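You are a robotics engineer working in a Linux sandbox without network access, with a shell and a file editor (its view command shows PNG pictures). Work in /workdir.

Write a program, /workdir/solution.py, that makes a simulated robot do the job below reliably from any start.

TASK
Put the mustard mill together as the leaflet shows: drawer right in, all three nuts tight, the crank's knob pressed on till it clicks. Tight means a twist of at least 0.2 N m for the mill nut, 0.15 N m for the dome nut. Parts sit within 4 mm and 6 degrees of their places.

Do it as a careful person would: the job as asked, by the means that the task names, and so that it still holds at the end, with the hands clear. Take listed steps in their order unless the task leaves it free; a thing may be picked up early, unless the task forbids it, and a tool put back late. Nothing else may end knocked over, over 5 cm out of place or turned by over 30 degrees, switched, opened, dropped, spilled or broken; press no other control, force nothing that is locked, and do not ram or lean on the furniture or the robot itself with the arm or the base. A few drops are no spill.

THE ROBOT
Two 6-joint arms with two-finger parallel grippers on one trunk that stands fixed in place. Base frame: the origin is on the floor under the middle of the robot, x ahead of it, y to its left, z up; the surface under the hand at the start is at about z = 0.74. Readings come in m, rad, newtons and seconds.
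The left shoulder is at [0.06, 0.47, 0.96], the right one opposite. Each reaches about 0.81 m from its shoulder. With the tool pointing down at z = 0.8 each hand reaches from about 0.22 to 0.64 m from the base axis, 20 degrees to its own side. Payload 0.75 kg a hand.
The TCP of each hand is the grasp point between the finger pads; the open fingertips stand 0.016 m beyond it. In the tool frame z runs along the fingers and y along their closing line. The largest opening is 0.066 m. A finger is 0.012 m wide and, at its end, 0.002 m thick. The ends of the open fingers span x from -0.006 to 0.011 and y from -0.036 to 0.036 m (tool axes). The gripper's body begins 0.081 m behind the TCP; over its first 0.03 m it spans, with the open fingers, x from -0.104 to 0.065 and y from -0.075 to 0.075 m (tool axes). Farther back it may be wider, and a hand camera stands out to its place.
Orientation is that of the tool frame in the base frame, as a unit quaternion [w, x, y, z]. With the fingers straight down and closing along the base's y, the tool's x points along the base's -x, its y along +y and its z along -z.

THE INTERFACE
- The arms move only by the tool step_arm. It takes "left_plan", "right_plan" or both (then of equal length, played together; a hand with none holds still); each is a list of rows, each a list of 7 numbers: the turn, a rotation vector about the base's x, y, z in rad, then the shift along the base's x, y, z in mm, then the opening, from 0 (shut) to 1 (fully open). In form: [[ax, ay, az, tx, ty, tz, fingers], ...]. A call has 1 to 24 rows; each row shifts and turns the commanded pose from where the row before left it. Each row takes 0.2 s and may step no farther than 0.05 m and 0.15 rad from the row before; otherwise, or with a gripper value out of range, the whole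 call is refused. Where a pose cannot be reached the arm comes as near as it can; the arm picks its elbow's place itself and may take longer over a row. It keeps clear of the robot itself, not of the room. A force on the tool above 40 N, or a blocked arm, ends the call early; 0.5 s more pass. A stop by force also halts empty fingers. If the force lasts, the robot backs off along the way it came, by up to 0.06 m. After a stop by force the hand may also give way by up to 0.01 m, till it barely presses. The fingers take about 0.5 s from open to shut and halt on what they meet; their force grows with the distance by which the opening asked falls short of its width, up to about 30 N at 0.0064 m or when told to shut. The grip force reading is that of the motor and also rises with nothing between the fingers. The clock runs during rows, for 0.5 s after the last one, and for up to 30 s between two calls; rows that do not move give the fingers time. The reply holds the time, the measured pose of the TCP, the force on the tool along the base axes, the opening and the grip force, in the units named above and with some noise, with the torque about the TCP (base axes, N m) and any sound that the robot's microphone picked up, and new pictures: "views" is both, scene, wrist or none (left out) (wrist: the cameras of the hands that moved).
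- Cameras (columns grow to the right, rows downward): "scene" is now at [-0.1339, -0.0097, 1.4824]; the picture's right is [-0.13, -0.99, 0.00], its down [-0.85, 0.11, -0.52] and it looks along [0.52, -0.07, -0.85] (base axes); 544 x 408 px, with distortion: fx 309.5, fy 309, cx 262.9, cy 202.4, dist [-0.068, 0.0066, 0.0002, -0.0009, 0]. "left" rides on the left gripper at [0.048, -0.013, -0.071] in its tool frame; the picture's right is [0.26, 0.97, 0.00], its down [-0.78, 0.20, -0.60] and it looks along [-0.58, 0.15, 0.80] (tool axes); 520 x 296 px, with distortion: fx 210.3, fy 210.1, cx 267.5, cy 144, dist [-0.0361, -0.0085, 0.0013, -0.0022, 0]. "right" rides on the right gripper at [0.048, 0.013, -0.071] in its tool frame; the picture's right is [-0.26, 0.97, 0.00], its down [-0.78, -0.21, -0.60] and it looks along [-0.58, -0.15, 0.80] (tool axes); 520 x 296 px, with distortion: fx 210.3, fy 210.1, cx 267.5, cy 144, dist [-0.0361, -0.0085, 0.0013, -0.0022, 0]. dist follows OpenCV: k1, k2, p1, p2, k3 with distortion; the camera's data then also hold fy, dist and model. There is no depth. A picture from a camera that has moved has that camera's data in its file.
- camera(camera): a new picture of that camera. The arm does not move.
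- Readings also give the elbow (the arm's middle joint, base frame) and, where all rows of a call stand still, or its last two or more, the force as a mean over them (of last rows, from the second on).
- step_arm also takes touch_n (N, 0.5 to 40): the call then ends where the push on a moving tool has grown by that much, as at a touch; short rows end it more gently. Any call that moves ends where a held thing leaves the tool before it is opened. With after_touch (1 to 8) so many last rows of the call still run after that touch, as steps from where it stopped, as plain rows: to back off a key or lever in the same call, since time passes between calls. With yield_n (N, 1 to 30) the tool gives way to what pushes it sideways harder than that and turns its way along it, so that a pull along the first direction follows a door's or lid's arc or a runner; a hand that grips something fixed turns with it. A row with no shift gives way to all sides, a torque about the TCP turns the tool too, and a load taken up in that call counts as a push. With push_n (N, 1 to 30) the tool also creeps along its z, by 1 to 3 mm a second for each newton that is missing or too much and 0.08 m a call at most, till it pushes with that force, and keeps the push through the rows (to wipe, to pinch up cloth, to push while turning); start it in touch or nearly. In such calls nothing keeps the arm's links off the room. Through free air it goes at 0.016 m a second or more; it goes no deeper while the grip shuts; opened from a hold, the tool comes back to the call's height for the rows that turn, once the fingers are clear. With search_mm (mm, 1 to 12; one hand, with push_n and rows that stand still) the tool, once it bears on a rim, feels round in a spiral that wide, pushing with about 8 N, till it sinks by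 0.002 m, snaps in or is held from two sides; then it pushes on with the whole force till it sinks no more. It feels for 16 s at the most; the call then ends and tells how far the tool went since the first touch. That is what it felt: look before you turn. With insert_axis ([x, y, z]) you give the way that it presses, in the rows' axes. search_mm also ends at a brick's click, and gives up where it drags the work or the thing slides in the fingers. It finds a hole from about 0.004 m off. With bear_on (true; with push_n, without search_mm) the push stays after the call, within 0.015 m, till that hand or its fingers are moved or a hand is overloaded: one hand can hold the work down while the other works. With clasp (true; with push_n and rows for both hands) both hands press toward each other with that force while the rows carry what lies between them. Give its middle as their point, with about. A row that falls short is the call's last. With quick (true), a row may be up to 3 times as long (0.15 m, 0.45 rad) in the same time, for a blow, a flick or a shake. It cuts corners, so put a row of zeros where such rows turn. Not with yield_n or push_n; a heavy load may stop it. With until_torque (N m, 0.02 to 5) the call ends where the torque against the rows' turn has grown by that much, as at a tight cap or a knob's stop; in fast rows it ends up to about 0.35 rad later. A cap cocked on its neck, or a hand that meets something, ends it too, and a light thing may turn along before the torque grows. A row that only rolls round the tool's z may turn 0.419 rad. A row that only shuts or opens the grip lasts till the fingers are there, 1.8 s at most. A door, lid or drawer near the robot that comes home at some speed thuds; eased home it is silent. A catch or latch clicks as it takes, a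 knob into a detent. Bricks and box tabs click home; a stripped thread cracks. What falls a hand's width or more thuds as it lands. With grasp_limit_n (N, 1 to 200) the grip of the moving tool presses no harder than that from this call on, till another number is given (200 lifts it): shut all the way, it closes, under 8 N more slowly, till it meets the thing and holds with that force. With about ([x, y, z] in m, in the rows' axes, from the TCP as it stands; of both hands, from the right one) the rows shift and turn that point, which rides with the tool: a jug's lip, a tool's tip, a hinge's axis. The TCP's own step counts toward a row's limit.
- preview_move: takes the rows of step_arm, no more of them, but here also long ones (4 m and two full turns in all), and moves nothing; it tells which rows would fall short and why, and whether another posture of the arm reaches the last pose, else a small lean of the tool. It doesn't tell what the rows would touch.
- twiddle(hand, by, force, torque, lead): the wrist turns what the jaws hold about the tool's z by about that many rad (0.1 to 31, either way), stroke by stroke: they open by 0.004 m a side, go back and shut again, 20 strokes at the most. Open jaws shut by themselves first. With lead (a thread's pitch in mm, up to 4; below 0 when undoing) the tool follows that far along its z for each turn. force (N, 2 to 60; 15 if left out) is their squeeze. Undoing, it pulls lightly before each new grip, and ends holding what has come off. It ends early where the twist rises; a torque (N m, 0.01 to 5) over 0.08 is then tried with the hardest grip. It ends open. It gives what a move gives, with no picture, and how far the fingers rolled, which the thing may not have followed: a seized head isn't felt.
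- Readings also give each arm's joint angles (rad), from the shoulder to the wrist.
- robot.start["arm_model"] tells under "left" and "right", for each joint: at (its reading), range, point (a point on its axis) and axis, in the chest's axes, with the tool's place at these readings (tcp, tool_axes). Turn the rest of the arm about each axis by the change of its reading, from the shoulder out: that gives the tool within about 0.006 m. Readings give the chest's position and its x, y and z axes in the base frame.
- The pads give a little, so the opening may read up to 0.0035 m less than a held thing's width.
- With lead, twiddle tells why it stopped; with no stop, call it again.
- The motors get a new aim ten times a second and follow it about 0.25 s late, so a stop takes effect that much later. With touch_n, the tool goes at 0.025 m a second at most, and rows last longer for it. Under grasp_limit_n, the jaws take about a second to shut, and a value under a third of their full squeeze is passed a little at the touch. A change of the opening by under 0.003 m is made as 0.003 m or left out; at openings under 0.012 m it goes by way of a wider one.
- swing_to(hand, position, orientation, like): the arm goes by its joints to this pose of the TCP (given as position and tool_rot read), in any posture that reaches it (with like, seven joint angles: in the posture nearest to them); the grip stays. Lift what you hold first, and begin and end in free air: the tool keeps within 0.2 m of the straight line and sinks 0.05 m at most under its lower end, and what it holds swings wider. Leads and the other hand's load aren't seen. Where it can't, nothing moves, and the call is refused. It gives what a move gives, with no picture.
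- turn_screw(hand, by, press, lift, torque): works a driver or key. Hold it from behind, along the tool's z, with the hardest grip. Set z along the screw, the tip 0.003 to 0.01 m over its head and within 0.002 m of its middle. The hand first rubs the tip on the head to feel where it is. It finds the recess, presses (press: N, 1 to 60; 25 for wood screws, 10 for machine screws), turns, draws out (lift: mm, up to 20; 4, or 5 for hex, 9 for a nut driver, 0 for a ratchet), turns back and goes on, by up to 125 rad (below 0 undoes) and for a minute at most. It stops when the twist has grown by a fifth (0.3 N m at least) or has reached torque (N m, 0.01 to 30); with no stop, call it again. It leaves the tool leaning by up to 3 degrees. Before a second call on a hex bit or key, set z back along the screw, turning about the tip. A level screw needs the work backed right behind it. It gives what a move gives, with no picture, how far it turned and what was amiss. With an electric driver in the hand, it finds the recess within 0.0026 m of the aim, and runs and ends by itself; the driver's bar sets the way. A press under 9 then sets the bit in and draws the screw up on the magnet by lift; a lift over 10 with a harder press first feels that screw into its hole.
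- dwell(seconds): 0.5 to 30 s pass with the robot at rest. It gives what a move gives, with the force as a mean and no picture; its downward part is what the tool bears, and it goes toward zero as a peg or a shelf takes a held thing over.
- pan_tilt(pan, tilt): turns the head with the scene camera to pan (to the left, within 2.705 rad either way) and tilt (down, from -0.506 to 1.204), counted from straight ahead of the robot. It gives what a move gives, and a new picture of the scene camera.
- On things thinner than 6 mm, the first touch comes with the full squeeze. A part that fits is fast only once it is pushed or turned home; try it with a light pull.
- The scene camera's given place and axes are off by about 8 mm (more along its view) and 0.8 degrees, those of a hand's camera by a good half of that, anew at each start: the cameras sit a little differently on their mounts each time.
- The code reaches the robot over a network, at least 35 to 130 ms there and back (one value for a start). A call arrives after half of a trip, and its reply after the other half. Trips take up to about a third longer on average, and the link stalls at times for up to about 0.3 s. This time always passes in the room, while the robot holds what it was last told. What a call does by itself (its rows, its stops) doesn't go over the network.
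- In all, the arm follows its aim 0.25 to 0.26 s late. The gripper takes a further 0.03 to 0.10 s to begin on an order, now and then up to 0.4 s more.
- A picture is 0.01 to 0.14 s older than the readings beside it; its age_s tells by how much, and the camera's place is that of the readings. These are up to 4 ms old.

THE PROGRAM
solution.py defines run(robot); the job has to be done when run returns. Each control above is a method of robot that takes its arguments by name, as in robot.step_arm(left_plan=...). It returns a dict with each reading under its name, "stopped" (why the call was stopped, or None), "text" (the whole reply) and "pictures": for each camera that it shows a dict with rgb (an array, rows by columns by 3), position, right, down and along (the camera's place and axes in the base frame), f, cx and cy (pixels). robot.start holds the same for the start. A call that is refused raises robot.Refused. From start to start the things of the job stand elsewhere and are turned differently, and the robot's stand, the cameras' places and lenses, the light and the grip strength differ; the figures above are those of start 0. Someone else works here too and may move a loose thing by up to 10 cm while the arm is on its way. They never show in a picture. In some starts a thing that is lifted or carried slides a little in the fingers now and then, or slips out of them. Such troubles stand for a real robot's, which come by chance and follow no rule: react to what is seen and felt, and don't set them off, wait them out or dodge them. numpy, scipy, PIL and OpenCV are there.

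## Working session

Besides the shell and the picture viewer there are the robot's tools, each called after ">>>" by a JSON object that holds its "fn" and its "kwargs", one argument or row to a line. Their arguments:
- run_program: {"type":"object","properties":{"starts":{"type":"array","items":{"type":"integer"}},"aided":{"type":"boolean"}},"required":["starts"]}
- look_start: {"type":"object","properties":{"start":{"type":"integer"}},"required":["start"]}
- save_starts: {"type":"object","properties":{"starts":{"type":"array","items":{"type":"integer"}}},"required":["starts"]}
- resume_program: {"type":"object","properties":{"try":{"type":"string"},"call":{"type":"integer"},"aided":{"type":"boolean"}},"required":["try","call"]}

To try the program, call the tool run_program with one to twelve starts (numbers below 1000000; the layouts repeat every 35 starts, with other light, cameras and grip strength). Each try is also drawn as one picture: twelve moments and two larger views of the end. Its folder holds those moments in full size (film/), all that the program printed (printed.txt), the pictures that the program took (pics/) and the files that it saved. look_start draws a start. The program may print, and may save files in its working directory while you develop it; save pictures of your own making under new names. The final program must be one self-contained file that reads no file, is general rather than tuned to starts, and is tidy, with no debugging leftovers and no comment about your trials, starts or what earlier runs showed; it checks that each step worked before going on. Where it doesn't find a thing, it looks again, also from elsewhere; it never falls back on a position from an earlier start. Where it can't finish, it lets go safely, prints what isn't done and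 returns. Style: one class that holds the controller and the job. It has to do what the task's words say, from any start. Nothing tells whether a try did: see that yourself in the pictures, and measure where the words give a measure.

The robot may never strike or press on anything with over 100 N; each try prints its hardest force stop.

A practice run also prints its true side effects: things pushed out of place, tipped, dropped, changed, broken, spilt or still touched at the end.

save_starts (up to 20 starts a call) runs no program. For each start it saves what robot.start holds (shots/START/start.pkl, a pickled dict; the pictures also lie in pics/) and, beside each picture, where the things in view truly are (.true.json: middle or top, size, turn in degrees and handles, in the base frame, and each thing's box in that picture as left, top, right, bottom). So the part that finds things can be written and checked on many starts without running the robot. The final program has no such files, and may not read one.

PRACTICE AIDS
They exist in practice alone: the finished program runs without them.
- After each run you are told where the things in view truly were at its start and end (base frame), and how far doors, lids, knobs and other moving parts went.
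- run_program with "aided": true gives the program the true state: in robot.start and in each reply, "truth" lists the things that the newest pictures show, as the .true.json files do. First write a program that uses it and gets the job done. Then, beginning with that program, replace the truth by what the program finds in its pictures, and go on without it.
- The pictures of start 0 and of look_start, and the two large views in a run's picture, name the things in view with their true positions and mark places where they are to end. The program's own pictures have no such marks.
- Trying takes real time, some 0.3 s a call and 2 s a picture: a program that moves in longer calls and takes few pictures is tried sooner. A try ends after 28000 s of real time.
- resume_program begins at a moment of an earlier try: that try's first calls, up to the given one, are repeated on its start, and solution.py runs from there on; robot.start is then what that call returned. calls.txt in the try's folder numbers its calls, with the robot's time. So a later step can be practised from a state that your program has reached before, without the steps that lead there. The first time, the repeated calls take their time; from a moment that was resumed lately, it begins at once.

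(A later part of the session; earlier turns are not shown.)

```bash
cd /workdir && wc -l src/*.py && cat mk.sh f1.py && cat src/a_geom.py src/d_arm.py src/d_parts.py
```

```text
   343 src/a_geom.py
   129 src/b_fit.py
    53 src/c0_hand.py
   102 src/d_arm.py
   143 src/d_parts.py
   156 src/d_search.py
   190 src/e_belief.py
   155 src/f_motion.py
   247 src/g_handle.py
   173 src/h_screw.py
   130 src/i_find.py
   104 src/j_job.py
  1925 total
cat src/[a-k]*_*.py x_dev.py $1 > solution.py; python3 -m pyflakes solution.py 2>/dev/null | grep -v "redefinition\|imported but" ; python3 -c "compile(open('solution.py').read(),'s','exec')"
def run(robot):
    s = Dev(robot)
    try: s.assemble()
    except Exception: traceback.print_exc(file=sys.stdout, limit=-3)
    print('calls', s.calls, 'cpu', round(time.process_time()))
"""Puts the mustard mill together.

Lengths are in mm, angles in degrees unless a name says otherwise, poses are 4x4 matrices.
The hand cameras are located by fitting edge models of the mill and its parts to their pictures,
so that each part is steered onto its seat by what the camera sees, not by the joint readings.
"""
import contextlib
import functools
import itertools
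from collections import Counter, namedtuple
from types import SimpleNamespace

import cv2
import numpy as np
from scipy import ndimage
from scipy.optimize import least_squares
from scipy.spatial import ConvexHull, cKDTree
from scipy.spatial.transform import Rotation

# ---------------------------------------------------------------- poses

X, Y, Z = np.eye(3)


def unit(v):
    v = np.asarray(v, float)
    return v / np.maximum(np.linalg.norm(v, axis=-1, keepdims=True), 1e-12)


def turn(axis, degrees):
    return cv2.Rodrigues(unit(axis) * np.radians(degrees))[0]


def turn_of(vector):
    return cv2.Rodrigues(np.array(vector, float))[0]


def vector_of(rotation):
    """Rotation vector in rad."""
    return Rotation.from_matrix(rotation).as_rotvec()


def turn_between(a, b):
    """The shortest rotation that takes direction a to direction b."""
    a, b = unit(a), unit(b)
    cross = np.cross(a, b)
    if np.linalg.norm(cross) < 1e-9:
        return np.eye(3) if a @ b > 0 else turn(np.cross(a, X if abs(a[0]) < 0.9 else Y), 180)
    return turn_of(unit(cross) * np.arctan2(np.linalg.norm(cross), a @ b))


def angle_between(a, b):
    return np.degrees(np.arccos(np.clip(unit(a) @ unit(b), -1, 1)))


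def pose(place=(0, 0, 0), rotation=None):
    m = np.eye(4)
    m[:3, 3] = place
    if rotation is not None:
        m[:3, :3] = rotation
    return m


def inverse(m):
    return pose(-m[:3, :3].T @ m[:3, 3], m[:3, :3].T)


def apply(m, points):
    return np.asarray(points, float) @ m[:3, :3].T + m[:3, 3]


def turned_about(point, rotation):
    return pose(np.asarray(point) - rotation @ point, rotation)


def screw(vector):
    k = np.cross(np.eye(3), vector)
    return np.eye(3) + k / 2 + k @ k / 6 + k @ k @ k / 24


def pose_of(motion):
    """The pose that a small motion (three turns in rad, three shifts) leads to."""
    return pose(screw(motion[:3]) @ motion[3:], turn_of(motion[:3]))


def motion_of(m):
    vector = vector_of(m[:3, :3])
    return np.concatenate([vector, np.linalg.solve(screw(vector), m[:3, 3])])


def adjoint(frame):
    """Carries small motions out of a frame."""
    carry = np.zeros((6, 6))
    carry[:3, :3] = carry[3:, 3:] = frame[:3, :3]
    carry[3:, :3] = np.cross(frame[:3, 3], frame[:3, :3].T).T
    return carry


def doubt_of(frame, turns, shifts):
    """Covariance of a small motion, from spreads about and along the axes of a frame."""
    root = adjoint(frame) * np.concatenate([np.radians(turns) * np.ones(3), shifts * np.ones(3)])
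    return root @ root.T


def apart(a, b):
    """The distance and the angle between two poses."""
    return np.linalg.norm(a[:3, 3] - b[:3, 3]), np.degrees(np.linalg.norm(vector_of(a[:3, :3] @ b[:3, :3].T)))


def between(a, b, share):
    rotation = turn_of(share * vector_of(b[:3, :3] @ a[:3, :3].T)) @ a[:3, :3]
    return pose(a[:3, 3] + share * (b[:3, 3] - a[:3, 3]), rotation)


def heading(v):
    return np.degrees(np.arctan2(v[1], v[0]))


def level(degrees):
    return np.array([np.cos(np.radians(degrees)), np.sin(np.radians(degrees)), 0.0])


def lattice(*spans):
    return np.stack(np.meshgrid(*spans), -1).reshape(-1, len(spans)).astype(float)


def wrap(degrees, period=360.0):
    return (degrees + period / 2) % period - period / 2


# ---------------------------------------------------------------- shapes

# points and tangents sample the edges. An edge with the normals of its two faces shows only as an outline.
# flanks are turned surfaces, whose outline depends on the view; blocks (convex) and lathes are the solids.
Shape = namedtuple('Shape', 'points tangents faces weights flanks blocks lathes')
NOTHING = Shape(np.zeros((0, 3)), np.zeros((0, 3)), np.zeros((0, 2, 3)), np.zeros(0), [], [], [])
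SPACING = 2.0


def edges(points, tangents, weight):
    return Shape(points, tangents, np.zeros((len(points), 2, 3)), np.full(len(points), float(weight)), [], [], [])


def join(*shapes):
    shapes = (NOTHING, *shapes)
    return Shape(*(np.concatenate([s[i] for s in shapes]) for i in range(4)),
                 *(sum((s[i] for s in shapes), []) for i in range(4, 7)))


def bare(shape):
    """The solids of a shape without its edges."""
    return NOTHING._replace(blocks=shape.blocks, lathes=shape.lathes)


def moved(shape, m):
    back, rotation = inverse(m), m[:3, :3].T
    blocks = [(planes @ back, colour, [(apply(m, c), a @ rotation, r) for c, a, r in bores])
              for planes, colour, bores in shape.blocks]
    flanks, lathes = ([(m @ frame, *rest) for frame, *rest in items] for items in (shape.flanks, shape.lathes))
    return Shape(apply(m, shape.points), shape.tangents @ rotation, shape.faces @ rotation, shape.weights,
                 flanks, blocks, lathes)


def line(a, b, weight=1.0, spacing=SPACING):
    a, b = np.array(a, float), np.array(b, float)
    n = max(1, int(np.linalg.norm(b - a) / spacing + 0.013))
    share = (np.arange(n)[:, None] + 1.0) / (n + 1)
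    return edges(a + share * (b - a), np.tile(unit(b - a), (n, 1)), weight)


def outline(corners, z, weight=1.0, spacing=SPACING):
    return join(*(line((*a, z), (*b, z), weight, spacing) for a, b in zip(corners, np.roll(corners, -1, 0))))


def circle(radius, z, at=(0, 0), weight=1.0):
    n = max(14, int(2 * np.pi * radius / SPACING + 0.013))
    a = (np.arange(n) + 0.5) * 2 * np.pi / n
    ring = np.stack([np.cos(a), np.sin(a), 0 * a], 1)
    return edges(ring * radius + (*at, z), np.cross(Z, ring), weight)


def block(corners, colour, bores=()):
    """The convex solid around the corners, less the bores (x, y, radius) along z; it has no edges."""
    planes = np.unique(np.round(ConvexHull(corners).equations, 6), axis=0)
    holes = [(np.array([x, y, 0.0]), Z, r) for x, y, r in bores]
    return NOTHING._replace(blocks=[(planes, colour, holes)])


def prism(corners, z0, z1, colour, weight=1.0, spacing=SPACING, bores=()):
    solid = block([(*c, z) for c in corners for z in (z0, z1)], colour, bores)
    if not weight:
        return solid
    uprights = [line((*c, z0), (*c, z1), weight, spacing) for c in corners]
    return join(solid, outline(corners, z0, weight, spacing), outline(corners, z1, weight, spacing), *uprights)


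def rectangle(x0, x1, y0, y1):
    return [(x0, y0), (x1, y0), (x1, y1), (x0, y1)]


def box(x0, x1, y0, y1, z0, z1, colour, weight=1.0, spacing=SPACING, bores=()):
    return prism(rectangle(x0, x1, y0, y1), z0, z1, colour, weight, spacing, bores)


def lathe(profile, colour, at=(0, 0), weight=1.0):
    """A turned solid about z. The profile's points are (radius, z, weight of the edge there; 0 for a smooth bend)."""
    frame = pose((*at, 0))
    cuts = np.array([(*a[:2], *b[:2]) for a, b in zip(profile, profile[1:])], float)
    flanks = [(frame, *cut, weight) for cut in cuts if cut[3] - cut[1] > 1.2 and min(cut[0], cut[2]) > 0]
    circles = []
    for i, (r, z, sharp) in enumerate(profile):
        if r > 0 and sharp:
            circles.append(circle(r, z, at, sharp))
        elif r > 0 and 0 < i < len(cuts):
            rim = circle(r, z, at, weight)
            out = np.cross(rim.tangents, Z)
            faces = [(z1 - z0) * out + (r0 - r1) * Z for r0, z0, r1, z1 in cuts[i - 1:i + 1]]
            circles.append(rim._replace(faces=np.stack(faces, 1)))
    return join(NOTHING._replace(flanks=flanks, lathes=[(frame, cuts, colour)]), *circles)


def edges_seen_from(shape, eye):
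    """The edge samples of a shape, with the outlines that its turned surfaces have for this eye."""
    shown = (shape.faces * (shape.points - eye)[:, None]).sum(2).prod(1) <= 0
    points, tangents, weights = [shape.points[shown]], [shape.tangents[shown]], [shape.weights[shown]]
    for frame, r0, z0, r1, z1, weight in shape.flanks:
        ex, ey, ez = (eye - frame[:3, 3]) @ frame[:3, :3]
        cosine = (r0 + (r1 - r0) * (ez - z0) / (z1 - z0)) / max(np.hypot(ex, ey), 1e-6)
        if abs(cosine) > 0.97:
            continue
        n = max(1, int(np.hypot(r1 - r0, z1 - z0) / SPACING + 0.013))
        share = (np.arange(n)[:, None] + 0.5) / n
        for side in (-1, 1):
            a = np.arctan2(ey, ex) + side * np.arccos(cosine)
            low, high = apply(frame, [(r * np.cos(a), r * np.sin(a), z) for r, z in ((r0, z0), (r1, z1))])
            points.append(low + share * (high - low))
            tangents.append(np.tile(unit(high - low), (n, 1)))
            weights.append(np.full(n, weight))
    return np.concatenate(points), np.concatenate(tangents), np.concatenate(weights)


def skin(shape):
    """Points on a shape's edges and all over its turned surfaces."""
    points = [shape.points]
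    for frame, cuts, _ in shape.lathes:
        for r0, z0, r1, z1 in cuts:
            n = int(np.hypot(r1 - r0, z1 - z0) / 4) + 1
            points += [apply(frame, circle(r0 + (r1 - r0) * i / n, z0 + (z1 - z0) * i / n).points[::2]) for i in range(n)]
    return np.concatenate(points)


def gap(shape, points):
    """How far the points at least stay from a shape's blocks; negative inside."""
    return min((planes[:, :3] @ points.T + planes[:, 3:]).max(0).min(initial=999.0) for planes, _, _ in shape.blocks)


def cast(shape, eye, rays):
    """Depth, in ray lengths, and colour of what each ray from the eye meets first."""
    depth, colours = np.full(len(rays), np.inf), np.full(len(rays), -1)
    with np.errstate(divide='ignore', invalid='ignore'):
        for planes, colour, bores in shape.blocks:
            slope = rays @ planes[:, :3].T
            t = -(planes[:, :3] @ eye + planes[:, 3]) / slope
            near = np.where(slope < 0, t, -np.inf).max(1)
            far = np.where(slope >= 0, t, np.inf).min(1)
            for centre, axis, radius in bores:
                e, d = np.cross(eye - centre, axis), np.cross(rays, axis)
                a, b, c = (d * d).sum(1), d @ e, e @ e - radius ** 2
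                inside = a * near ** 2 + 2 * b * near + c < 0
                near = np.where(inside, (np.sqrt(b * b - a * c) - b) / a, near)
            hit = (near < far) & (near > 0) & (near < depth)
            depth[hit], colours[hit] = near[hit], colour
        for frame, cuts, colour in shape.lathes:
            e, d = (eye - frame[:3, 3]) @ frame[:3, :3], rays @ frame[:3, :3]
            middle = Z * (cuts[:, 1].min() + cuts[:, 3].max()) / 2
            size = np.hypot(cuts[:, [0, 2]], cuts[:, [1, 3]] - middle[2]).max() + 0.1
            close = np.flatnonzero((e - middle) @ (e - middle) - (d @ (e - middle)) ** 2 / (d * d).sum(1) < size ** 2)
            if not len(close):
                continue
            dx, dy, dz = d[close].T[:, :, None]
            r0, z0, r1, z1 = cuts.T
            flat = np.abs(z1 - z0) < 1e-6
            k = (r1 - r0) / np.where(flat, 1, z1 - z0)
            r = r0 + k * (e[2] - z0)
            a = dx * dx + dy * dy - (k * dz) ** 2
            b = e[0] * dx + e[1] * dy - r * k * dz
            root = np.sqrt(b * b - a * (e[0] ** 2 + e[1] ** 2 - r * r))
            t = (z0 - e[2]) / dz
            out = np.hypot(e[0] + t * dx, e[1] + t * dy)
            best = np.where(flat & ((out - r0) * (out - r1) <= 0) & (t > 0), t, np.inf)
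            for t in ((-b - root) / a, (-b + root) / a):
                z = e[2] + t * dz
                best = np.minimum(best, np.where(~flat & ((z - z0) * (z - z1) <= 0) & (t > 0), t, np.inf))
            best = best.min(1)
            hit = best < depth[close]
            depth[close[hit]], colours[close[hit]] = best[hit], colour
    return depth, colours


# ---------------------------------------------------------------- pictures

# lens is (fx, fy, cx, cy, k1, k2, p1, p2); given is the camera's pose as the robot reckons it
Picture = namedtuple('Picture', 'rgb tone lens given')


def picture_of(data):
    rgb = np.asarray(data['rgb'], np.float32)
    lens = (data['f'], data.get('fy', data['f']), data['cx'], data['cy'], *np.asarray(data.get('dist', np.zeros(4)))[:4])
    axes = Rotation.from_matrix(np.array([data['right'], data['down'], data['along']]).T).as_matrix()
    tone = cv2.GaussianBlur(np.log(rgb + 40.0), (0, 0), 0.6)
    return Picture(rgb, tone, lens, pose(np.asarray(data['position']) * 1000, axes))


def project(lens, points):
    """Pixels of points given in the camera's frame; far outside the picture for those out of view."""
    fx, fy, cx, cy, k1, k2, p1, p2 = lens
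    z = np.maximum(points[..., 2], 1e-3)
    x, y = points[..., 0] / z, points[..., 1] / z
    rr = np.minimum(x * x + y * y, 2.9)
    bend = 1 + k1 * rr + k2 * rr * rr
    return np.stack([cx + fx * (x * bend + 2 * p1 * x * y + p2 * (rr + 2 * x * x)),
                     cy + fy * (y * bend + 2 * p2 * x * y + p1 * (rr + 2 * y * y))], -1)


def rays_of(lens, pixels):
    """Rays of unit depth, in the camera's frame."""
    pixels = np.asarray(pixels, float)
    rays = np.concatenate([(pixels - lens[2:4]) / lens[:2], np.ones(pixels.shape[:-1] + (1,))], -1)
    for _ in range(12):
        rays[..., :2] += (pixels - project(lens, rays)) / lens[:2]
    return rays


def sample(image, pixels):
    flat = pixels.reshape(-1, 2).astype(np.float32)
    grid = np.resize(flat, (-(-len(flat) // 512), 512, 2))
    values = cv2.remap(image, grid, None, cv2.INTER_LINEAR, borderMode=cv2.BORDER_REPLICATE)
    return values.reshape((-1,) + image.shape[2:])[:len(flat)].reshape(pixels.shape[:-1] + image.shape[2:])


def in_frame(picture, pixels, margin=2):
    rows, columns = picture.rgb.shape[:2]
    return ((pixels >= margin) & (pixels <= (columns - 1 - margin, rows - 1 - margin))).all(-1)


# ---------------------------------------------------------------- the arms, each in the frame of its shoulder

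HANDS, OTHER = ('left', 'right'), {'left': 'right', 'right': 'left'}
SHOULDERS = {'left': np.array([60.0, 470.0, 960.0]), 'right': np.array([60.0, -470.0, 960.0])}
SENSE = {'left': np.array([-1.0, 1, 1, -1, 1, -1]), 'right': np.ones(6)}
UPPER_ARM, FOREARM, HAND = np.array([59.6, 0.0, 300.0]), 300.0, 199.7
LINKS = (np.zeros(3), np.zeros(3), UPPER_ARM, Z * FOREARM, np.zeros(3), np.zeros(3))
JOINT_AXES = np.array([Z, Y, Y, Z, Y, Z])
LIMITS = np.array([(-3.054, 3.054), (-1.815, 1.221), (0.035, 3.106), (-3.054, 3.054), (-1.832, 2.199), (-3.054, 3.054)])
DOWN = np.diag([-1.0, 1.0, -1.0])
PARKED = np.array([0.0, -0.55, 1.95, 0.0, 1.5, 0.0])
FOREARM_SOLID = cuboid((-38, 38), (-38, 38), (-300, 25))
MASSES = ((1, (42, 0, 210), 0.8), (2, (0, 0, 150), 0.8), (4, (0, 0, 100), 0.3), (5, (-15, 0, 100), 0.6))  # joint, place, kg
LEAST_TURN = np.array([0.6, 0.8, 1.2, 2.5, 2.0, 4.0]) / 1000  # rad; a joint is not turned back for less
STIFFNESS = np.array([350.0, 400.0, 300.0, 125.0, 150.0, 11.0])  # N m per rad


def joint_frames(joints):
    """The frames of the six joints and of the tool. Joint angles are in rad, in the right arm's sense."""
    frames = [np.eye(4)]
    for link, axis, angle in zip(LINKS, JOINT_AXES, joints):
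        frames.append(frames[-1] @ pose(link, turn_of(axis * angle)))
    return frames[1:] + [frames[-1] @ pose(Z * HAND)]


def tool_at(joints):
    return joint_frames(joints)[-1]


def joint_motions(frames):
    """The motion that each joint gives per rad, as columns."""
    frames = np.array(frames[:6])
    axes = (frames[:, :3, :3] @ JOINT_AXES[:, :, None])[:, :, 0]
    return np.hstack([axes, np.cross(frames[:, :3, 3], axes)]).T


def joint_torques(frames, point, force):
    """What a force in N at a point asks of each joint, in N m."""
    return np.concatenate([np.cross(point, force), force]) @ joint_motions(frames) / 1000


def joint_play(frames, load_kg):
    """How far each joint sags from its aim under the weights, and how far friction holds it back, in rad."""
    weight = sum(joint_torques(frames, apply(frames[j], place), -9.81 * kg * Z) * (np.arange(6) <= j)
                 for j, place, kg in (*MASSES, (5, HAND * Z, load_kg)))
    sag = np.array([0, 2, -2, 0, -1, 0]) + weight * (0, 2.5, 3.3, 9, 7, 0)
    return sag / 1000, (np.array([5.2, 2.6, 2.6, 1.5, 1.6, 5.0]) + np.abs(weight) * (0, 1.32, 1.6, 2, 2, 0)) / 1000


def joints_for(tool, near=PARKED):
    """Joint angles for a tool pose, or None beyond reach; of the wrist's two ways the nearer one."""
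    wrist = tool[:3, 3] - HAND * tool[:3, 2]
    upper, crook = np.linalg.norm(UPPER_ARM), np.arctan2(UPPER_ARM[0], UPPER_ARM[2])
    cosine = (wrist @ wrist - upper ** 2 - FOREARM ** 2) / (2 * upper * FOREARM)
    if abs(cosine) > 0.9995:
        return None
    bend, waist = np.arccos(cosine), np.arctan2(wrist[1], wrist[0])
    lift = (np.arctan2(np.hypot(wrist[0], wrist[1]), wrist[2]) - crook
            - np.arctan2(FOREARM * np.sin(bend), upper + FOREARM * np.cos(bend)))
    w = (turn_of(Z * waist) @ turn_of(Y * (lift + bend + crook))).T @ tool[:3, :3]
    options = [np.array([waist, lift, bend + crook, np.arctan2(s * w[1, 2], s * w[0, 2]),
                         s * np.arccos(np.clip(w[2, 2], -1, 1)), np.arctan2(s * w[2, 1], -s * w[2, 0])]) for s in (1, -1)]
    return min(options, key=lambda q: np.abs(q - near)[3:5].sum())


def drawn_back(joints, by):
    """The posture with the tool this far back along its fingers; the same if the arm can't do that."""
    back = joints_for(tool_at(joints) @ pose(-by * Z), joints)
    return back if by and strain(back) < np.inf and np.abs(back - joints).max() < 1 else joints


def strain(joints):
    """How awkward a posture is: infinite too near a limit, the straight elbow or the straight wrist."""
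    if joints is None:
        return np.inf
    room = min((joints - LIMITS[:, 0]).min(), (LIMITS[:, 1] - joints).min())
    margins = np.array([room - 0.1, joints[2] - 0.42, abs(joints[4]) - 0.2, 1.7 - abs(joints[3]), 1.75 - abs(joints[0])])
    if margins.min() < -0.07:
        return np.inf
    return np.exp(-margins / 0.2) @ (1, 5, 1, 1, 1) - 200 * min(margins.min(), 0) + 0.1 * joints[3] ** 2 + 0.03 * joints[5] ** 2


def aimed(azimuth, lean, roll=0.0):
    """Tool axes with the fingers leaning from straight down toward the azimuth; unrolled, the camera trails."""
    return turn(Z, azimuth) @ turn(Y, -lean) @ DOWN @ turn(Z, roll)


def joint_path(stops, pace, eased=False):
    """Postures along the straight ways between the stops, so that the tool goes about pace from one to the next."""
    stops = np.array(stops)
    lengths = []
    for a, b in zip(stops, stops[1:]):
        tools = [tool_at(q) for q in np.linspace(a, b, 6)]
        lengths.append(1e-6 + 5 * max(max(np.multiply(apart(s, t), (1, 5))) for s, t in zip(tools, tools[1:])))
    marks = np.concatenate([[0], np.cumsum(lengths)])
    steps = np.ones(int(marks[-1] / pace) + 1 + 3 * eased)
    if eased:
        steps[[0, -2, -1]] = 0.5, 0.5, 0.15
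    along = np.concatenate([[0], np.cumsum(steps)]) * marks[-1] / steps.sum()
    return np.array([np.interp(along, marks, column) for column in stops.T]).T


# ---------------------------------------------------------------- the mill and its parts

# The mill's frame lies on the board under the mill's axis, with x away from the drawer's side and z up.
# A part's frame lies in the middle of its foot; the drawer's on its panel's back, with x into the mill.
BOARD, SEARCHED, TABLE_TOP = (-225, 85, -380, 380), (-260, 261, -420, 421), -8.0
SOLE, FRONT, RECESS, TOP, STUD_Y, STUD_TOP = 10.7, -50.3, 59.3, 66.7, 54.3, 146.5
CONE_Z, BRIDGE_Z, NUT_Z, CRANK_Z, DOME_Z = 51.2, 125.1, 135.0, 153.2, 163.2
SHAFT_TOP, CRANK_ARM, PIN_TOP, KNOB_TOP, LEAD_IN, PITCH = 174.2, 78.5, 26.3, 34.0, 4.0, 1.25


def mill_body():
    label = moved(outline(rectangle(52.5, 64.1, -35.3, 35.3), 0), pose((FRONT - 0.3, 0, 0), turn(Y, -90)))
    parts = [box(-117.6, 61.8, -77.3, 77.3, 2.6, SOLE, IRON, spacing=4), box(-117.6, 61.8, -77.3, 77.3, 0, 3, IRON, 0), label,
             box(FRONT, 52.5, -69.8, 69.8, 50.1, TOP, WALNUT, spacing=3, bores=[(0, 0, 28.8)]),
             box(-35, 35, -35, 35, 50.1, RECESS, WALNUT, 0), circle(28.8, TOP), circle(28.8, RECESS, weight=0.5)]
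    for side in (1, -1):
        wall = np.array([(-50, 67.5), (-50, 31.9), (-45, 29.7), (50.1, 29.7), (50.1, 67.5)]) * (1, side)
        stud = [(4, TOP, 0.5), (4, STUD_TOP - 1.1, 0), (2.9, STUD_TOP, 0.7), (0, STUD_TOP, 0)]
        parts += [prism(wall, SOLE, 50.1, WALNUT, 0.5, spacing=3), lathe(stud, STEEL, at=(0, side * STUD_Y))]
    return join(*parts)


def board():
    """The work board on the table, with the rests and pegs that the parts come on."""
    rests = [box(x0, x1, y - 4, y + 4, 0, 7, WHITE, 0.01, spacing=4)
             for x0, x1, y in ((-70, -30, 260), (-70, -30, 320), (-160, -122, 262), (-160, -122, 311))]
    pegs = [lathe([(r, 0, 0), (r, h, 0), (0, h, 0)], WHITE, at, 0.01)
            for r, h, at in ((21, 8, (-60, -150)), (4, 16, (30, -235)), (4, 16, (30, -295)))]
    return join(*rests, *pegs)


def drawer():
    w, length, h = 27.5, 85, 32
    walls = [box(*span, BEECH, 0) for span in ((0, length, -w, 3.5 - w, 0, h), (0, length, w - 3.5, w, 0, h), (0, 4.4, -w, w, 0, h),
                                               (length - 3.5, length, -w, w, 0, h), (0, length, -w, w, 0, 4))]
    rims = [outline(rectangle(0, length, -w, w), z) for z in (0, h)] + [outline(rectangle(4.4, length - 3.5, 3.5 - w, w - 3.5), h)]
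    knob = lathe([(4.5, 0, 0.5), (4.5, 9, 0), (8.1, 10, 1), (8.1, 20.5, 0), (6.1, 22.5, 1), (0, 22.5, 0)], BRASS)
    return join(*walls, *rims, *(line((length, y, 0), (length, y, h)) for y in (-w, w)),
                box(-8.3, 0, -35, 35, 0, 35.6, BEECH), moved(knob, pose((-8.3, 0, 19), turn(Y, -90))))


def cone():
    burr = [(0, 0, 0), (3, 0, 0), (3, 6, 0), (17.5, 6, 1), (18, 6.7, 0), (9.7, 31, 1), (0, 31, 0)]
    shaft = [(7, 31, 1), (7, 102, 1), (5.5, 102, 0), (5.5, 110, 0), (4.1, 112, 0.5), (2.6, 112, 0), (2.6, 122, 0), (1.6, 123, 1), (0, 123, 0)]
    return join(lathe(burr, GREY), lathe(shaft, STEEL))


def bridge():
    holes = [(0, 0, 8.4), (0, STUD_Y, 5), (0, -STUD_Y, 5)]
    return join(box(-12.8, 12.8, -68.2, 68.2, 0, 9.9, IRON, bores=holes), *(circle(r, z, (x, y)) for x, y, r in holes for z in (0, 9.9)))


def crank():
    end = (CRANK_ARM, 0)
    hole = outline([6.1 * level(a)[:2] for a in range(30, 360, 60)], 10, spacing=1.5)
    return join(lathe([(5.3, 0, 0), (13.1, 0, 1), (13.1, 10, 1), (5.3, 10, 0), (5.3, 0, 0)], RED), hole,
                lathe([(0, 0, 0), (10.8, 0, 1), (10.8, 10, 1), (0, 10, 0)], RED, end),
                lathe([(3.9, 10, 0.5), (3.9, PIN_TOP - 1, 0), (2.9, PIN_TOP, 1), (0, PIN_TOP, 0)], STEEL, end),
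                box(11, CRANK_ARM - 7, -6.7, 6.7, 0, 10, RED, 0),
                *(line((13, y, z), (CRANK_ARM - 9, y, z)) for y in (-6.7, 6.7) for z in (0, 10)))


# tool: the tool's pose in the part's frame; width: the part's between the pads; cost: how poor a hold it is
Hold = namedtuple('Hold', 'tool width cost')
# twins: the motions that take the part into itself; rests: how it may lie on a flat top, turned any way
Kind = namedtuple('Kind', 'kg shape skin middle holds twins rests')
SPINS = [pose(rotation=turn(Z, a)) for a in range(0, 360, 15)]
SAME = [np.eye(4)]


def holds(point, width, leans, azimuths=(0,), rolls=(0,), tilt=np.eye(3), cost=0.0):
    return [Hold(pose(point, tilt @ aimed(azimuth, lean, roll)) @ pose(-PAD), width, cost + roll / 600 + abs(lean - 25) / 200)
            for lean in leans for azimuth in azimuths for roll in rolls]


def kind(kg, shape, part_holds, twins, tilts=(0,)):
    points = skin(shape)
    middle = (points.min(0) + points.max(0)) / 2
    rests = [pose(rotation=turn(Y, tilt)) @ pose(-middle) for tilt in tilts]
    return Kind(kg, shape, points, middle, part_holds, twins, [pose(-apply(rest, points)[:, 2].min() * Z) @ rest for rest in rests])


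UPRIGHT_LEANS, LYING_LEANS = (0, 15, 25, 35, 45), (50, 60, 70, 80, 90)
KINDS = {
    'drawer': kind(0.06, drawer(), holds((-24.5, 0, 19), 16.2, (0, 20, 30, 40)) + holds((25, 0, 24), 55, (0,), (0, 180), cost=3), SAME),
    'ring': kind(0.18, lathe([(19.5, 0, 1), (26.4, 0, 1), (27.2, 1, 0), (27.2, 23.2, 1), (25.8, 25.5, 0.5), (23, 25.5, 1), (19.5, 4, 1),
                        (19.5, 0, 0)], GREY), holds((0, 0, 20), 54.4, (0, 25, 35, 40, 45, 50)), SPINS),
    'cone': kind(0.2, cone(), holds((0, 0, 70), 14, UPRIGHT_LEANS) + holds((0, 0, 88), 14, UPRIGHT_LEANS, cost=0.5)
                 + holds((0, 0, 62), 14, LYING_LEANS, rolls=(0, 180), cost=3), SPINS, (0, 96.6)),
    'hopper': kind(0.12, lathe([(27.8, 0, 0), (30.5, 0, 1), (30.5, 23.5, 0), (41.5, 49, 0), (40.9, 50.3, 0), (39.3, 50.3, 0.5),
                          (23, 19, 0.3), (23, 18, 0), (27.8, 18, 0), (27.8, 0, 0)], BRASS),
                   holds((-36.4, 0, 41), 3, (0, 15, 30), (90, -90), tilt=turn(Y, -25.5)), SPINS),
    'pillar': kind(0.04, lathe([(4.4, 0, 1), (8.8, 0, 1), (8.8, 57.6, 1), (4.4, 57.6, 1), (4.4, 0, 0)], BLACK),
                   holds((0, 0, 50), 18, UPRIGHT_LEANS) + holds((-3.5, 0, 48), 18, LYING_LEANS, rolls=(0, 180), cost=1),
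                   SPINS + [s @ pose(Z * 57.6, turn(X, 180)) for s in SPINS], (0, 90, 45)),
    'bridge': kind(0.2, bridge(), holds((0, 0, 11), 26, (0, 20, 30, 40, 45, 50), (90,)) + holds((0, -14, 11), 26, (40, 50), (90,), cost=3),
                   [np.eye(4), pose(rotation=turn(Z, 180))]),
    'mill nut': kind(0.04, lathe([(4, 0, 0.5), (9, 0, 0.5), (9, 3.8, 0), (12.6, 3.8, 0), (13.2, 4.5, 0), (13.2, 13.3, 0), (12.6, 14, 1),
                            (4, 14, 1), (4, 0, 0)], BRASS), holds((0, 0, 12.5), 26, UPRIGHT_LEANS), SPINS),
    'crank': kind(0.1, crank(), [hold for x in (26, 40, 54) for hold in holds(
        (x, 0, 11.3), 13.4, (*UPRIGHT_LEANS, 52), (0, 180), cost=(x - 26) / 14)], SAME),
    'dome nut': kind(0.06, lathe([(4, 0, 0), (13, 0, 1), (13, 12.8, 0), (11.6, 16, 0), (9.1, 17.9, 0), (0, 19, 0)], STEEL),
                     holds((0, 0, 12.5), 26, UPRIGHT_LEANS), SPINS),
    'knob': kind(0.02, lathe([(0, 16, 0), (4, 16, 0), (5, 0, 1), (11.4, 0, 1), (12.6, 1.9, 0), (12.6, 29.3, 0), (11.4, 31.8, 0),
                        (8.5, 33.7, 0), (0, 34, 0)], WALNUT),
                 holds((0, 0, 21), 25.4, UPRIGHT_LEANS) + holds((0, 0, 19), 25.4, LYING_LEANS, rolls=(0, 180)), SPINS, (0, 90)),
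}

# A part goes to one of its seats against the way. From the distance clear on it is free of the mill; at the gates it can catch,
# and is then turned by up to the twist either way. The seats are on the thing named last.
Step = namedtuple('Step', 'seats way clear gates twist on', defaults=(Z, 0, (), 0, 'mill'))


def over_studs(z):
    return [pose((0, side * STUD_Y, z)) for side in (1, -1)]


STEPS = {
    'drawer': Step([pose((FRONT, 0, SOLE + 1.5))], -X, 85, (85,)),
    'ring': Step([pose(RECESS * Z)], Z, TOP - RECESS, (TOP - RECESS,)),
    'cone': Step([pose(CONE_Z * Z)], Z, 34, (6,)),
    'hopper': Step([pose(TOP * Z)], Z, SHAFT_TOP - TOP, (17.5,)),
    'pillar': Step(over_studs(TOP + 0.4), Z, STUD_TOP - TOP, (STUD_TOP - TOP,)),
    'bridge': Step([pose(BRIDGE_Z * Z)], Z, SHAFT_TOP - BRIDGE_Z, (CRANK_Z - BRIDGE_Z, STUD_TOP - BRIDGE_Z), 1),
    'mill nut': Step(over_studs(STUD_TOP - LEAD_IN), Z, LEAD_IN, (LEAD_IN,)),
    'crank': Step([pose(CRANK_Z * Z, turn(Z, a)) for a in range(110, 151, 10)], Z, SHAFT_TOP - CRANK_Z, (9,), 32),
    'dome nut': Step([pose((SHAFT_TOP - LEAD_IN) * Z)], Z, LEAD_IN, (LEAD_IN,)),
    'knob': Step([pose((CRANK_ARM, 0, 10))], Z, PIN_TOP - 10, (PIN_TOP - 10,), on='crank'),
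}
# The parts, the most striking first, and for each nut the height and the twist in N m at which it is tight.
PARTS = ('drawer', 'hopper', 'crank', 'bridge', 'ring', 'knob', 'mill nut 1', 'mill nut 2', 'cone', 'pillar 1', 'pillar 2', 'dome nut')
THREADS = {'mill nut': (NUT_Z, 0.2), 'dome nut': (DOME_Z + 1, 0.22)}
CRANK_SHOWN, CRANK_HELD = 270, 116  # its azimuth in the leaflet, and while the left hand keeps it from turning with its nut
DECK = box(-400, 180, -700, 700, 0, 832, IRON, 0)  # the robot's own, in the base frame
CONE_STAND = pose((-60, -150, 2))
MILL, FIXTURES = mill_body(), board()
BOARD_TOP = np.array([(*corner, 0.0) for corner in rectangle(*BOARD)])
SHEET = np.array([(-87, -210, TABLE_TOP), (-87, 210, TABLE_TOP), (47, 210, 257), (47, -210, 257)])  # the leaflet's, on its stand
LEAFLET = join(block([*SHEET - 5 * X, *SHEET[:2] + 190 * X], STEEL), *(line(SHEET[i - 1], SHEET[i], spacing=8) for i in range(4)))
GROUND = join(box(*BOARD, -20, 0, WHITE, 0), box(-280, 400, -700, 700, -400, TABLE_TOP, TABLE, 0))
MILL_SKIN, FIXTURES_SKIN = skin(MILL), skin(FIXTURES)
```

```bash
cd /workdir && cat src/e_belief.py
```

```text
# ---------------------------------------------------------------- the controller and the job

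SLACK = doubt_of(np.eye(4), 0.25, 0.7)
GRIPPED, SLIPPED = doubt_of(pose(PAD), (0.6, 0.8, 0.8), (0.7, 0.25, 0.7)), doubt_of(pose(PAD), (1.5, 7, 2), (4, 0.5, 4))
SHOVED, BOARD_RIM = doubt_of(np.eye(4), (0.01, 0.01, 3), (7, 7, 0.01)), outline(rectangle(*BOARD), 0, spacing=8)
CRANK_PLAY, CRANK_DROOP = doubt_of(pose(5 * Z), (1, 3, 4), 0.05), turned_about(7 * X, turn(Y, 9))
TURNING = ('mill nut', 'crank', 'dome nut', 'knob')
STANDOFF, HOVER, OPEN_TO_TAKE, OPEN_TO_LEAVE = 50, 16, 18, 8
# The hold of this number lies on the part as taken at the pick, and as listed on the twin that goes to the seat.
Carry = namedtuple('Carry', 'cost name hand number taken seat step')


def sort_of(name):
    return name.rstrip(' 12')


def kind_of(name):
    return KINDS[sort_of(name)]


def cheapest(carries):
    return min(filter(None, carries), key=lambda carry: carry.cost, default=None)


def raised(m, by):
    return pose(by * Z) @ m


def backed(tool, by):
    return tool @ pose(-by * Z)


class MillAssembler:
    """Keeps one belief about arms, cameras and parts in the mill's frame, and does the job by it."""

    def __init__(self, robot):
        self.robot, self.readings = robot, dict(robot.start)
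        self.parents, self.poses, self.slots, self.doubt = {}, {}, {}, np.zeros((0, 0))
        self.parts, self.fitted, self.done, self.arms, self.leaflet = set(), [], [], {}, NOTHING
        self.view, self.unsure, self.tried, self.sounds, self.chance = None, None, Counter(), [], np.random.default_rng(0)
        self.believe('mill', None, np.eye(4), 0)
        self.believe('board', None, np.eye(4), 0.02 * SHOVED)
        self.believe('base', 'board', np.eye(4), 0)
        for hand in HANDS:
            joints = self.read_joints(hand)
            self.arms[hand] = SimpleNamespace(joints=joints, offsets=np.zeros(6), aim=tool_at(joints), opening=WIDEST,
                                              sides=np.zeros(6), trim=np.zeros(6), load=None, grip=None, way_back=None)
            mount = inverse(pose(SHOULDERS[hand]) @ tool_at(joints)) @ picture_of(robot.start['pictures'][hand]).given
            self.believe(hand + ' shoulder', 'base', pose(SHOULDERS[hand]), doubt_of(np.eye(4), 0.3, 3))
            self.believe(hand + ' joints', hand + ' shoulder', tool_at(joints), np.diag(np.radians([1, 0.7, 0.9, 2.5, 1.5, 2.5]) ** 2))
            self.believe(hand, hand + ' joints', np.eye(4), SLACK)
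            self.believe(hand + ' camera', hand, mount, doubt_of(np.eye(4), (0.3, 0.5, 0.5), (3, 3, 7)))

    # ------------------------------------------------------------ the belief: a tree of poses with one covariance

    def believe(self, name, parent, m, doubt):
        """Sets a pose in its parent's frame anew, with a doubt that is unrelated to the others."""
        if name not in self.slots:
            self.slots[name] = slice(len(self.doubt), len(self.doubt) + 6)
            self.doubt = np.pad(self.doubt, (0, 6))
        slot = self.slots[name]
        self.doubt[slot] = self.doubt[:, slot] = 0
        self.doubt[slot, slot] = doubt
        self.parents[name], self.poses[name] = parent, m

    def loosen(self, name, doubt):
        self.doubt[self.slots[name], self.slots[name]] += doubt

    def where(self, name):
        return np.eye(4) if name is None else self.where(self.parents[name]) @ self.poses[name]

    def slopes(self, name):
        """How a pose in the mill's frame moves with each entry of the belief."""
        if name is None:
            return np.zeros((6, len(self.doubt)))
        slopes = self.slopes(self.parents[name])
        if name.endswith(' joints'):
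            arm = self.arms[name.split()[0]]
            own = adjoint(self.where(self.parents[name])) @ joint_motions(joint_frames(arm.joints + arm.offsets))
        else:
            own = adjoint(self.where(name))
        slopes[:, self.slots[name]] += own
        return slopes

    def correct(self, change):
        for name, slot in self.slots.items():
            if name.endswith(' joints'):
                arm = self.arms[name.split()[0]]
                arm.offsets += change[slot]
                self.poses[name] = tool_at(arm.joints + arm.offsets)
            else:
                self.poses[name] = self.poses[name] @ pose_of(change[slot])

    def read_joints(self, hand):
        w, x, y, z = self.readings[hand + '_tool_rot']
        tool = pose(np.array(self.readings[hand + '_position']) * 1000 - SHOULDERS[hand], Rotation.from_quat([x, y, z, w]).as_matrix())
        angles = np.delete(self.readings[hand + '_joint angles'], 2) * SENSE[hand]
        joints = joints_for(tool, angles)
        return angles if joints is None else joints

    def width(self, hand):
        return self.readings[hand + '_gripper_width'] * 1000

    def call(self, control, **arguments):
        """Calls a control and takes in its readings. What no calibration explains fades as a hand moves on."""
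        reply = getattr(self.robot, control)(**arguments)
        self.readings.update(reply)
        self.sounds.append(str(reply.get('heard')))
        for hand, arm in self.arms.items():
            arm.joints = self.read_joints(hand)
            tool, slot = tool_at(arm.joints + arm.offsets), self.slots[hand]
            kept = np.exp(-np.dot(apart(tool, self.poses[hand + ' joints']), (1, 3)) / 200)
            self.poses[hand + ' joints'], self.poses[hand] = tool, pose_of(kept * motion_of(self.poses[hand]))
            self.doubt[slot] *= kept
            self.doubt[:, slot] *= kept
            self.loosen(hand, (1 - kept ** 2) * SLACK)
        return reply

    # ------------------------------------------------------------ looking

    def snap(self, camera):
        return picture_of(self.call('camera', camera=camera)['pictures'][camera])

    def members(self, name, but):
        """The parts that are looked for as one with a thing: with the mill, those that sit still on it."""
        return [part for part in self.fitted if name == 'mill' and sort_of(part) not in TURNING and part not in but]

    def shape_of(self, name, but=()):
        if name == 'mill':
            return join(MILL, *(moved(kind_of(part).shape, self.where(part)) for part in self.members(name, but)))
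        return BOARD_RIM if name == 'board' else fingers(self.width(name), BLACK) if name in HANDS else kind_of(name).shape

    def furniture(self, but=()):
        """The solids of all that is on the table."""
        shapes = [moved(bare(kind_of(name).shape), self.where(name)) for name in sorted(self.parts - set(but))]
        shapes += [moved(bare(join(moved(GROUND, pose(-3 * Z)), FIXTURES, self.leaflet)), self.where('board'))]
        return join(*shapes, *[bare(MILL)] * ('mill' not in but))

    def hands_in_view(self, camera, but=()):
        shapes = {hand: fingers(self.width(hand), grow=0.7) if hand == camera else gripper(round(self.width(hand))) for hand in HANDS}
        return join(*(moved(bare(shape), self.where(hand)) for hand, shape in shapes.items() if hand not in but))

    def scenery(self, camera, but):
        """The solids that may hide or back a thing, in the camera's frame."""
        return [moved(join(self.furniture(but), self.hands_in_view(camera, but)), inverse(self.where(camera + ' camera')))]

    def measure(self, camera, picture, name, but=()):
        """Fits a thing's shape to the picture; gives the fit and the change that it asks of the belief."""
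        to_camera = inverse(self.where(camera + ' camera'))
        expected = to_camera @ self.where(name)
        slopes = adjoint(to_camera) @ (self.slopes(name) - self.slopes(camera + ' camera'))
        middle = kind_of(name).middle if name in self.parts else TOP * Z * (name == 'mill')
        doubt = slopes @ self.doubt @ slopes.T + doubt_of(expected @ pose(middle), 0.12, 0.2)
        found = fit(picture, self.shape_of(name, but), expected, doubt, self.scenery(camera, [name, *self.members(name, but)]))
        gain = np.linalg.solve(doubt, slopes @ self.doubt).T
        return found, gain @ motion_of(found.view @ inverse(expected)), gain @ (doubt - found.doubt) @ gain.T

    def observe(self, camera, picture, name, but=()):
        """Corrects the belief by where the picture shows the thing; tells whether it does show it.

        Where a held part or the mill is found better by taking it to have slipped, it has.
        """
        best = self.measure(camera, picture, name, but)
        held = self.parents[name] in HANDS
        if held or name == 'mill' and best[0].match < 0.65 and best[0].count >= 40:
            carry, kept = adjoint(inverse(self.poses[name])), self.doubt.copy()
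            self.loosen(*((name, carry @ SLIPPED @ carry.T) if held else ('board', SHOVED)))
            slipped = self.measure(camera, picture, name, but)
            if slipped[0].match > max(best[0].match + 0.1, 0.45 if held else 0.6):
                best = slipped
            else:
                self.doubt = kept
        found, change, learned = best
        if found.match < 0.45 or found.count < 12:
            return False
        self.correct(change)
        self.doubt -= (learned + learned.T) / 2
        return True

    def look(self, hand, *names):
        """Takes a picture and measures what the hand holds, the mill and the things named; gives those that were seen."""
        picture = self.snap(hand)
        if 'crank' in names and 'crank' in self.fitted:
            self.loosen('crank', CRANK_PLAY)
        seen = {name for name in (self.arms[hand].load or hand, 'mill', 'board', *names) if self.observe(hand, picture, name, names)}
        over = inverse(self.where('board'))
        self.view = View(picture, over @ self.where(hand + ' camera'), moved(self.hands_in_view(hand), over))
        return seen
```

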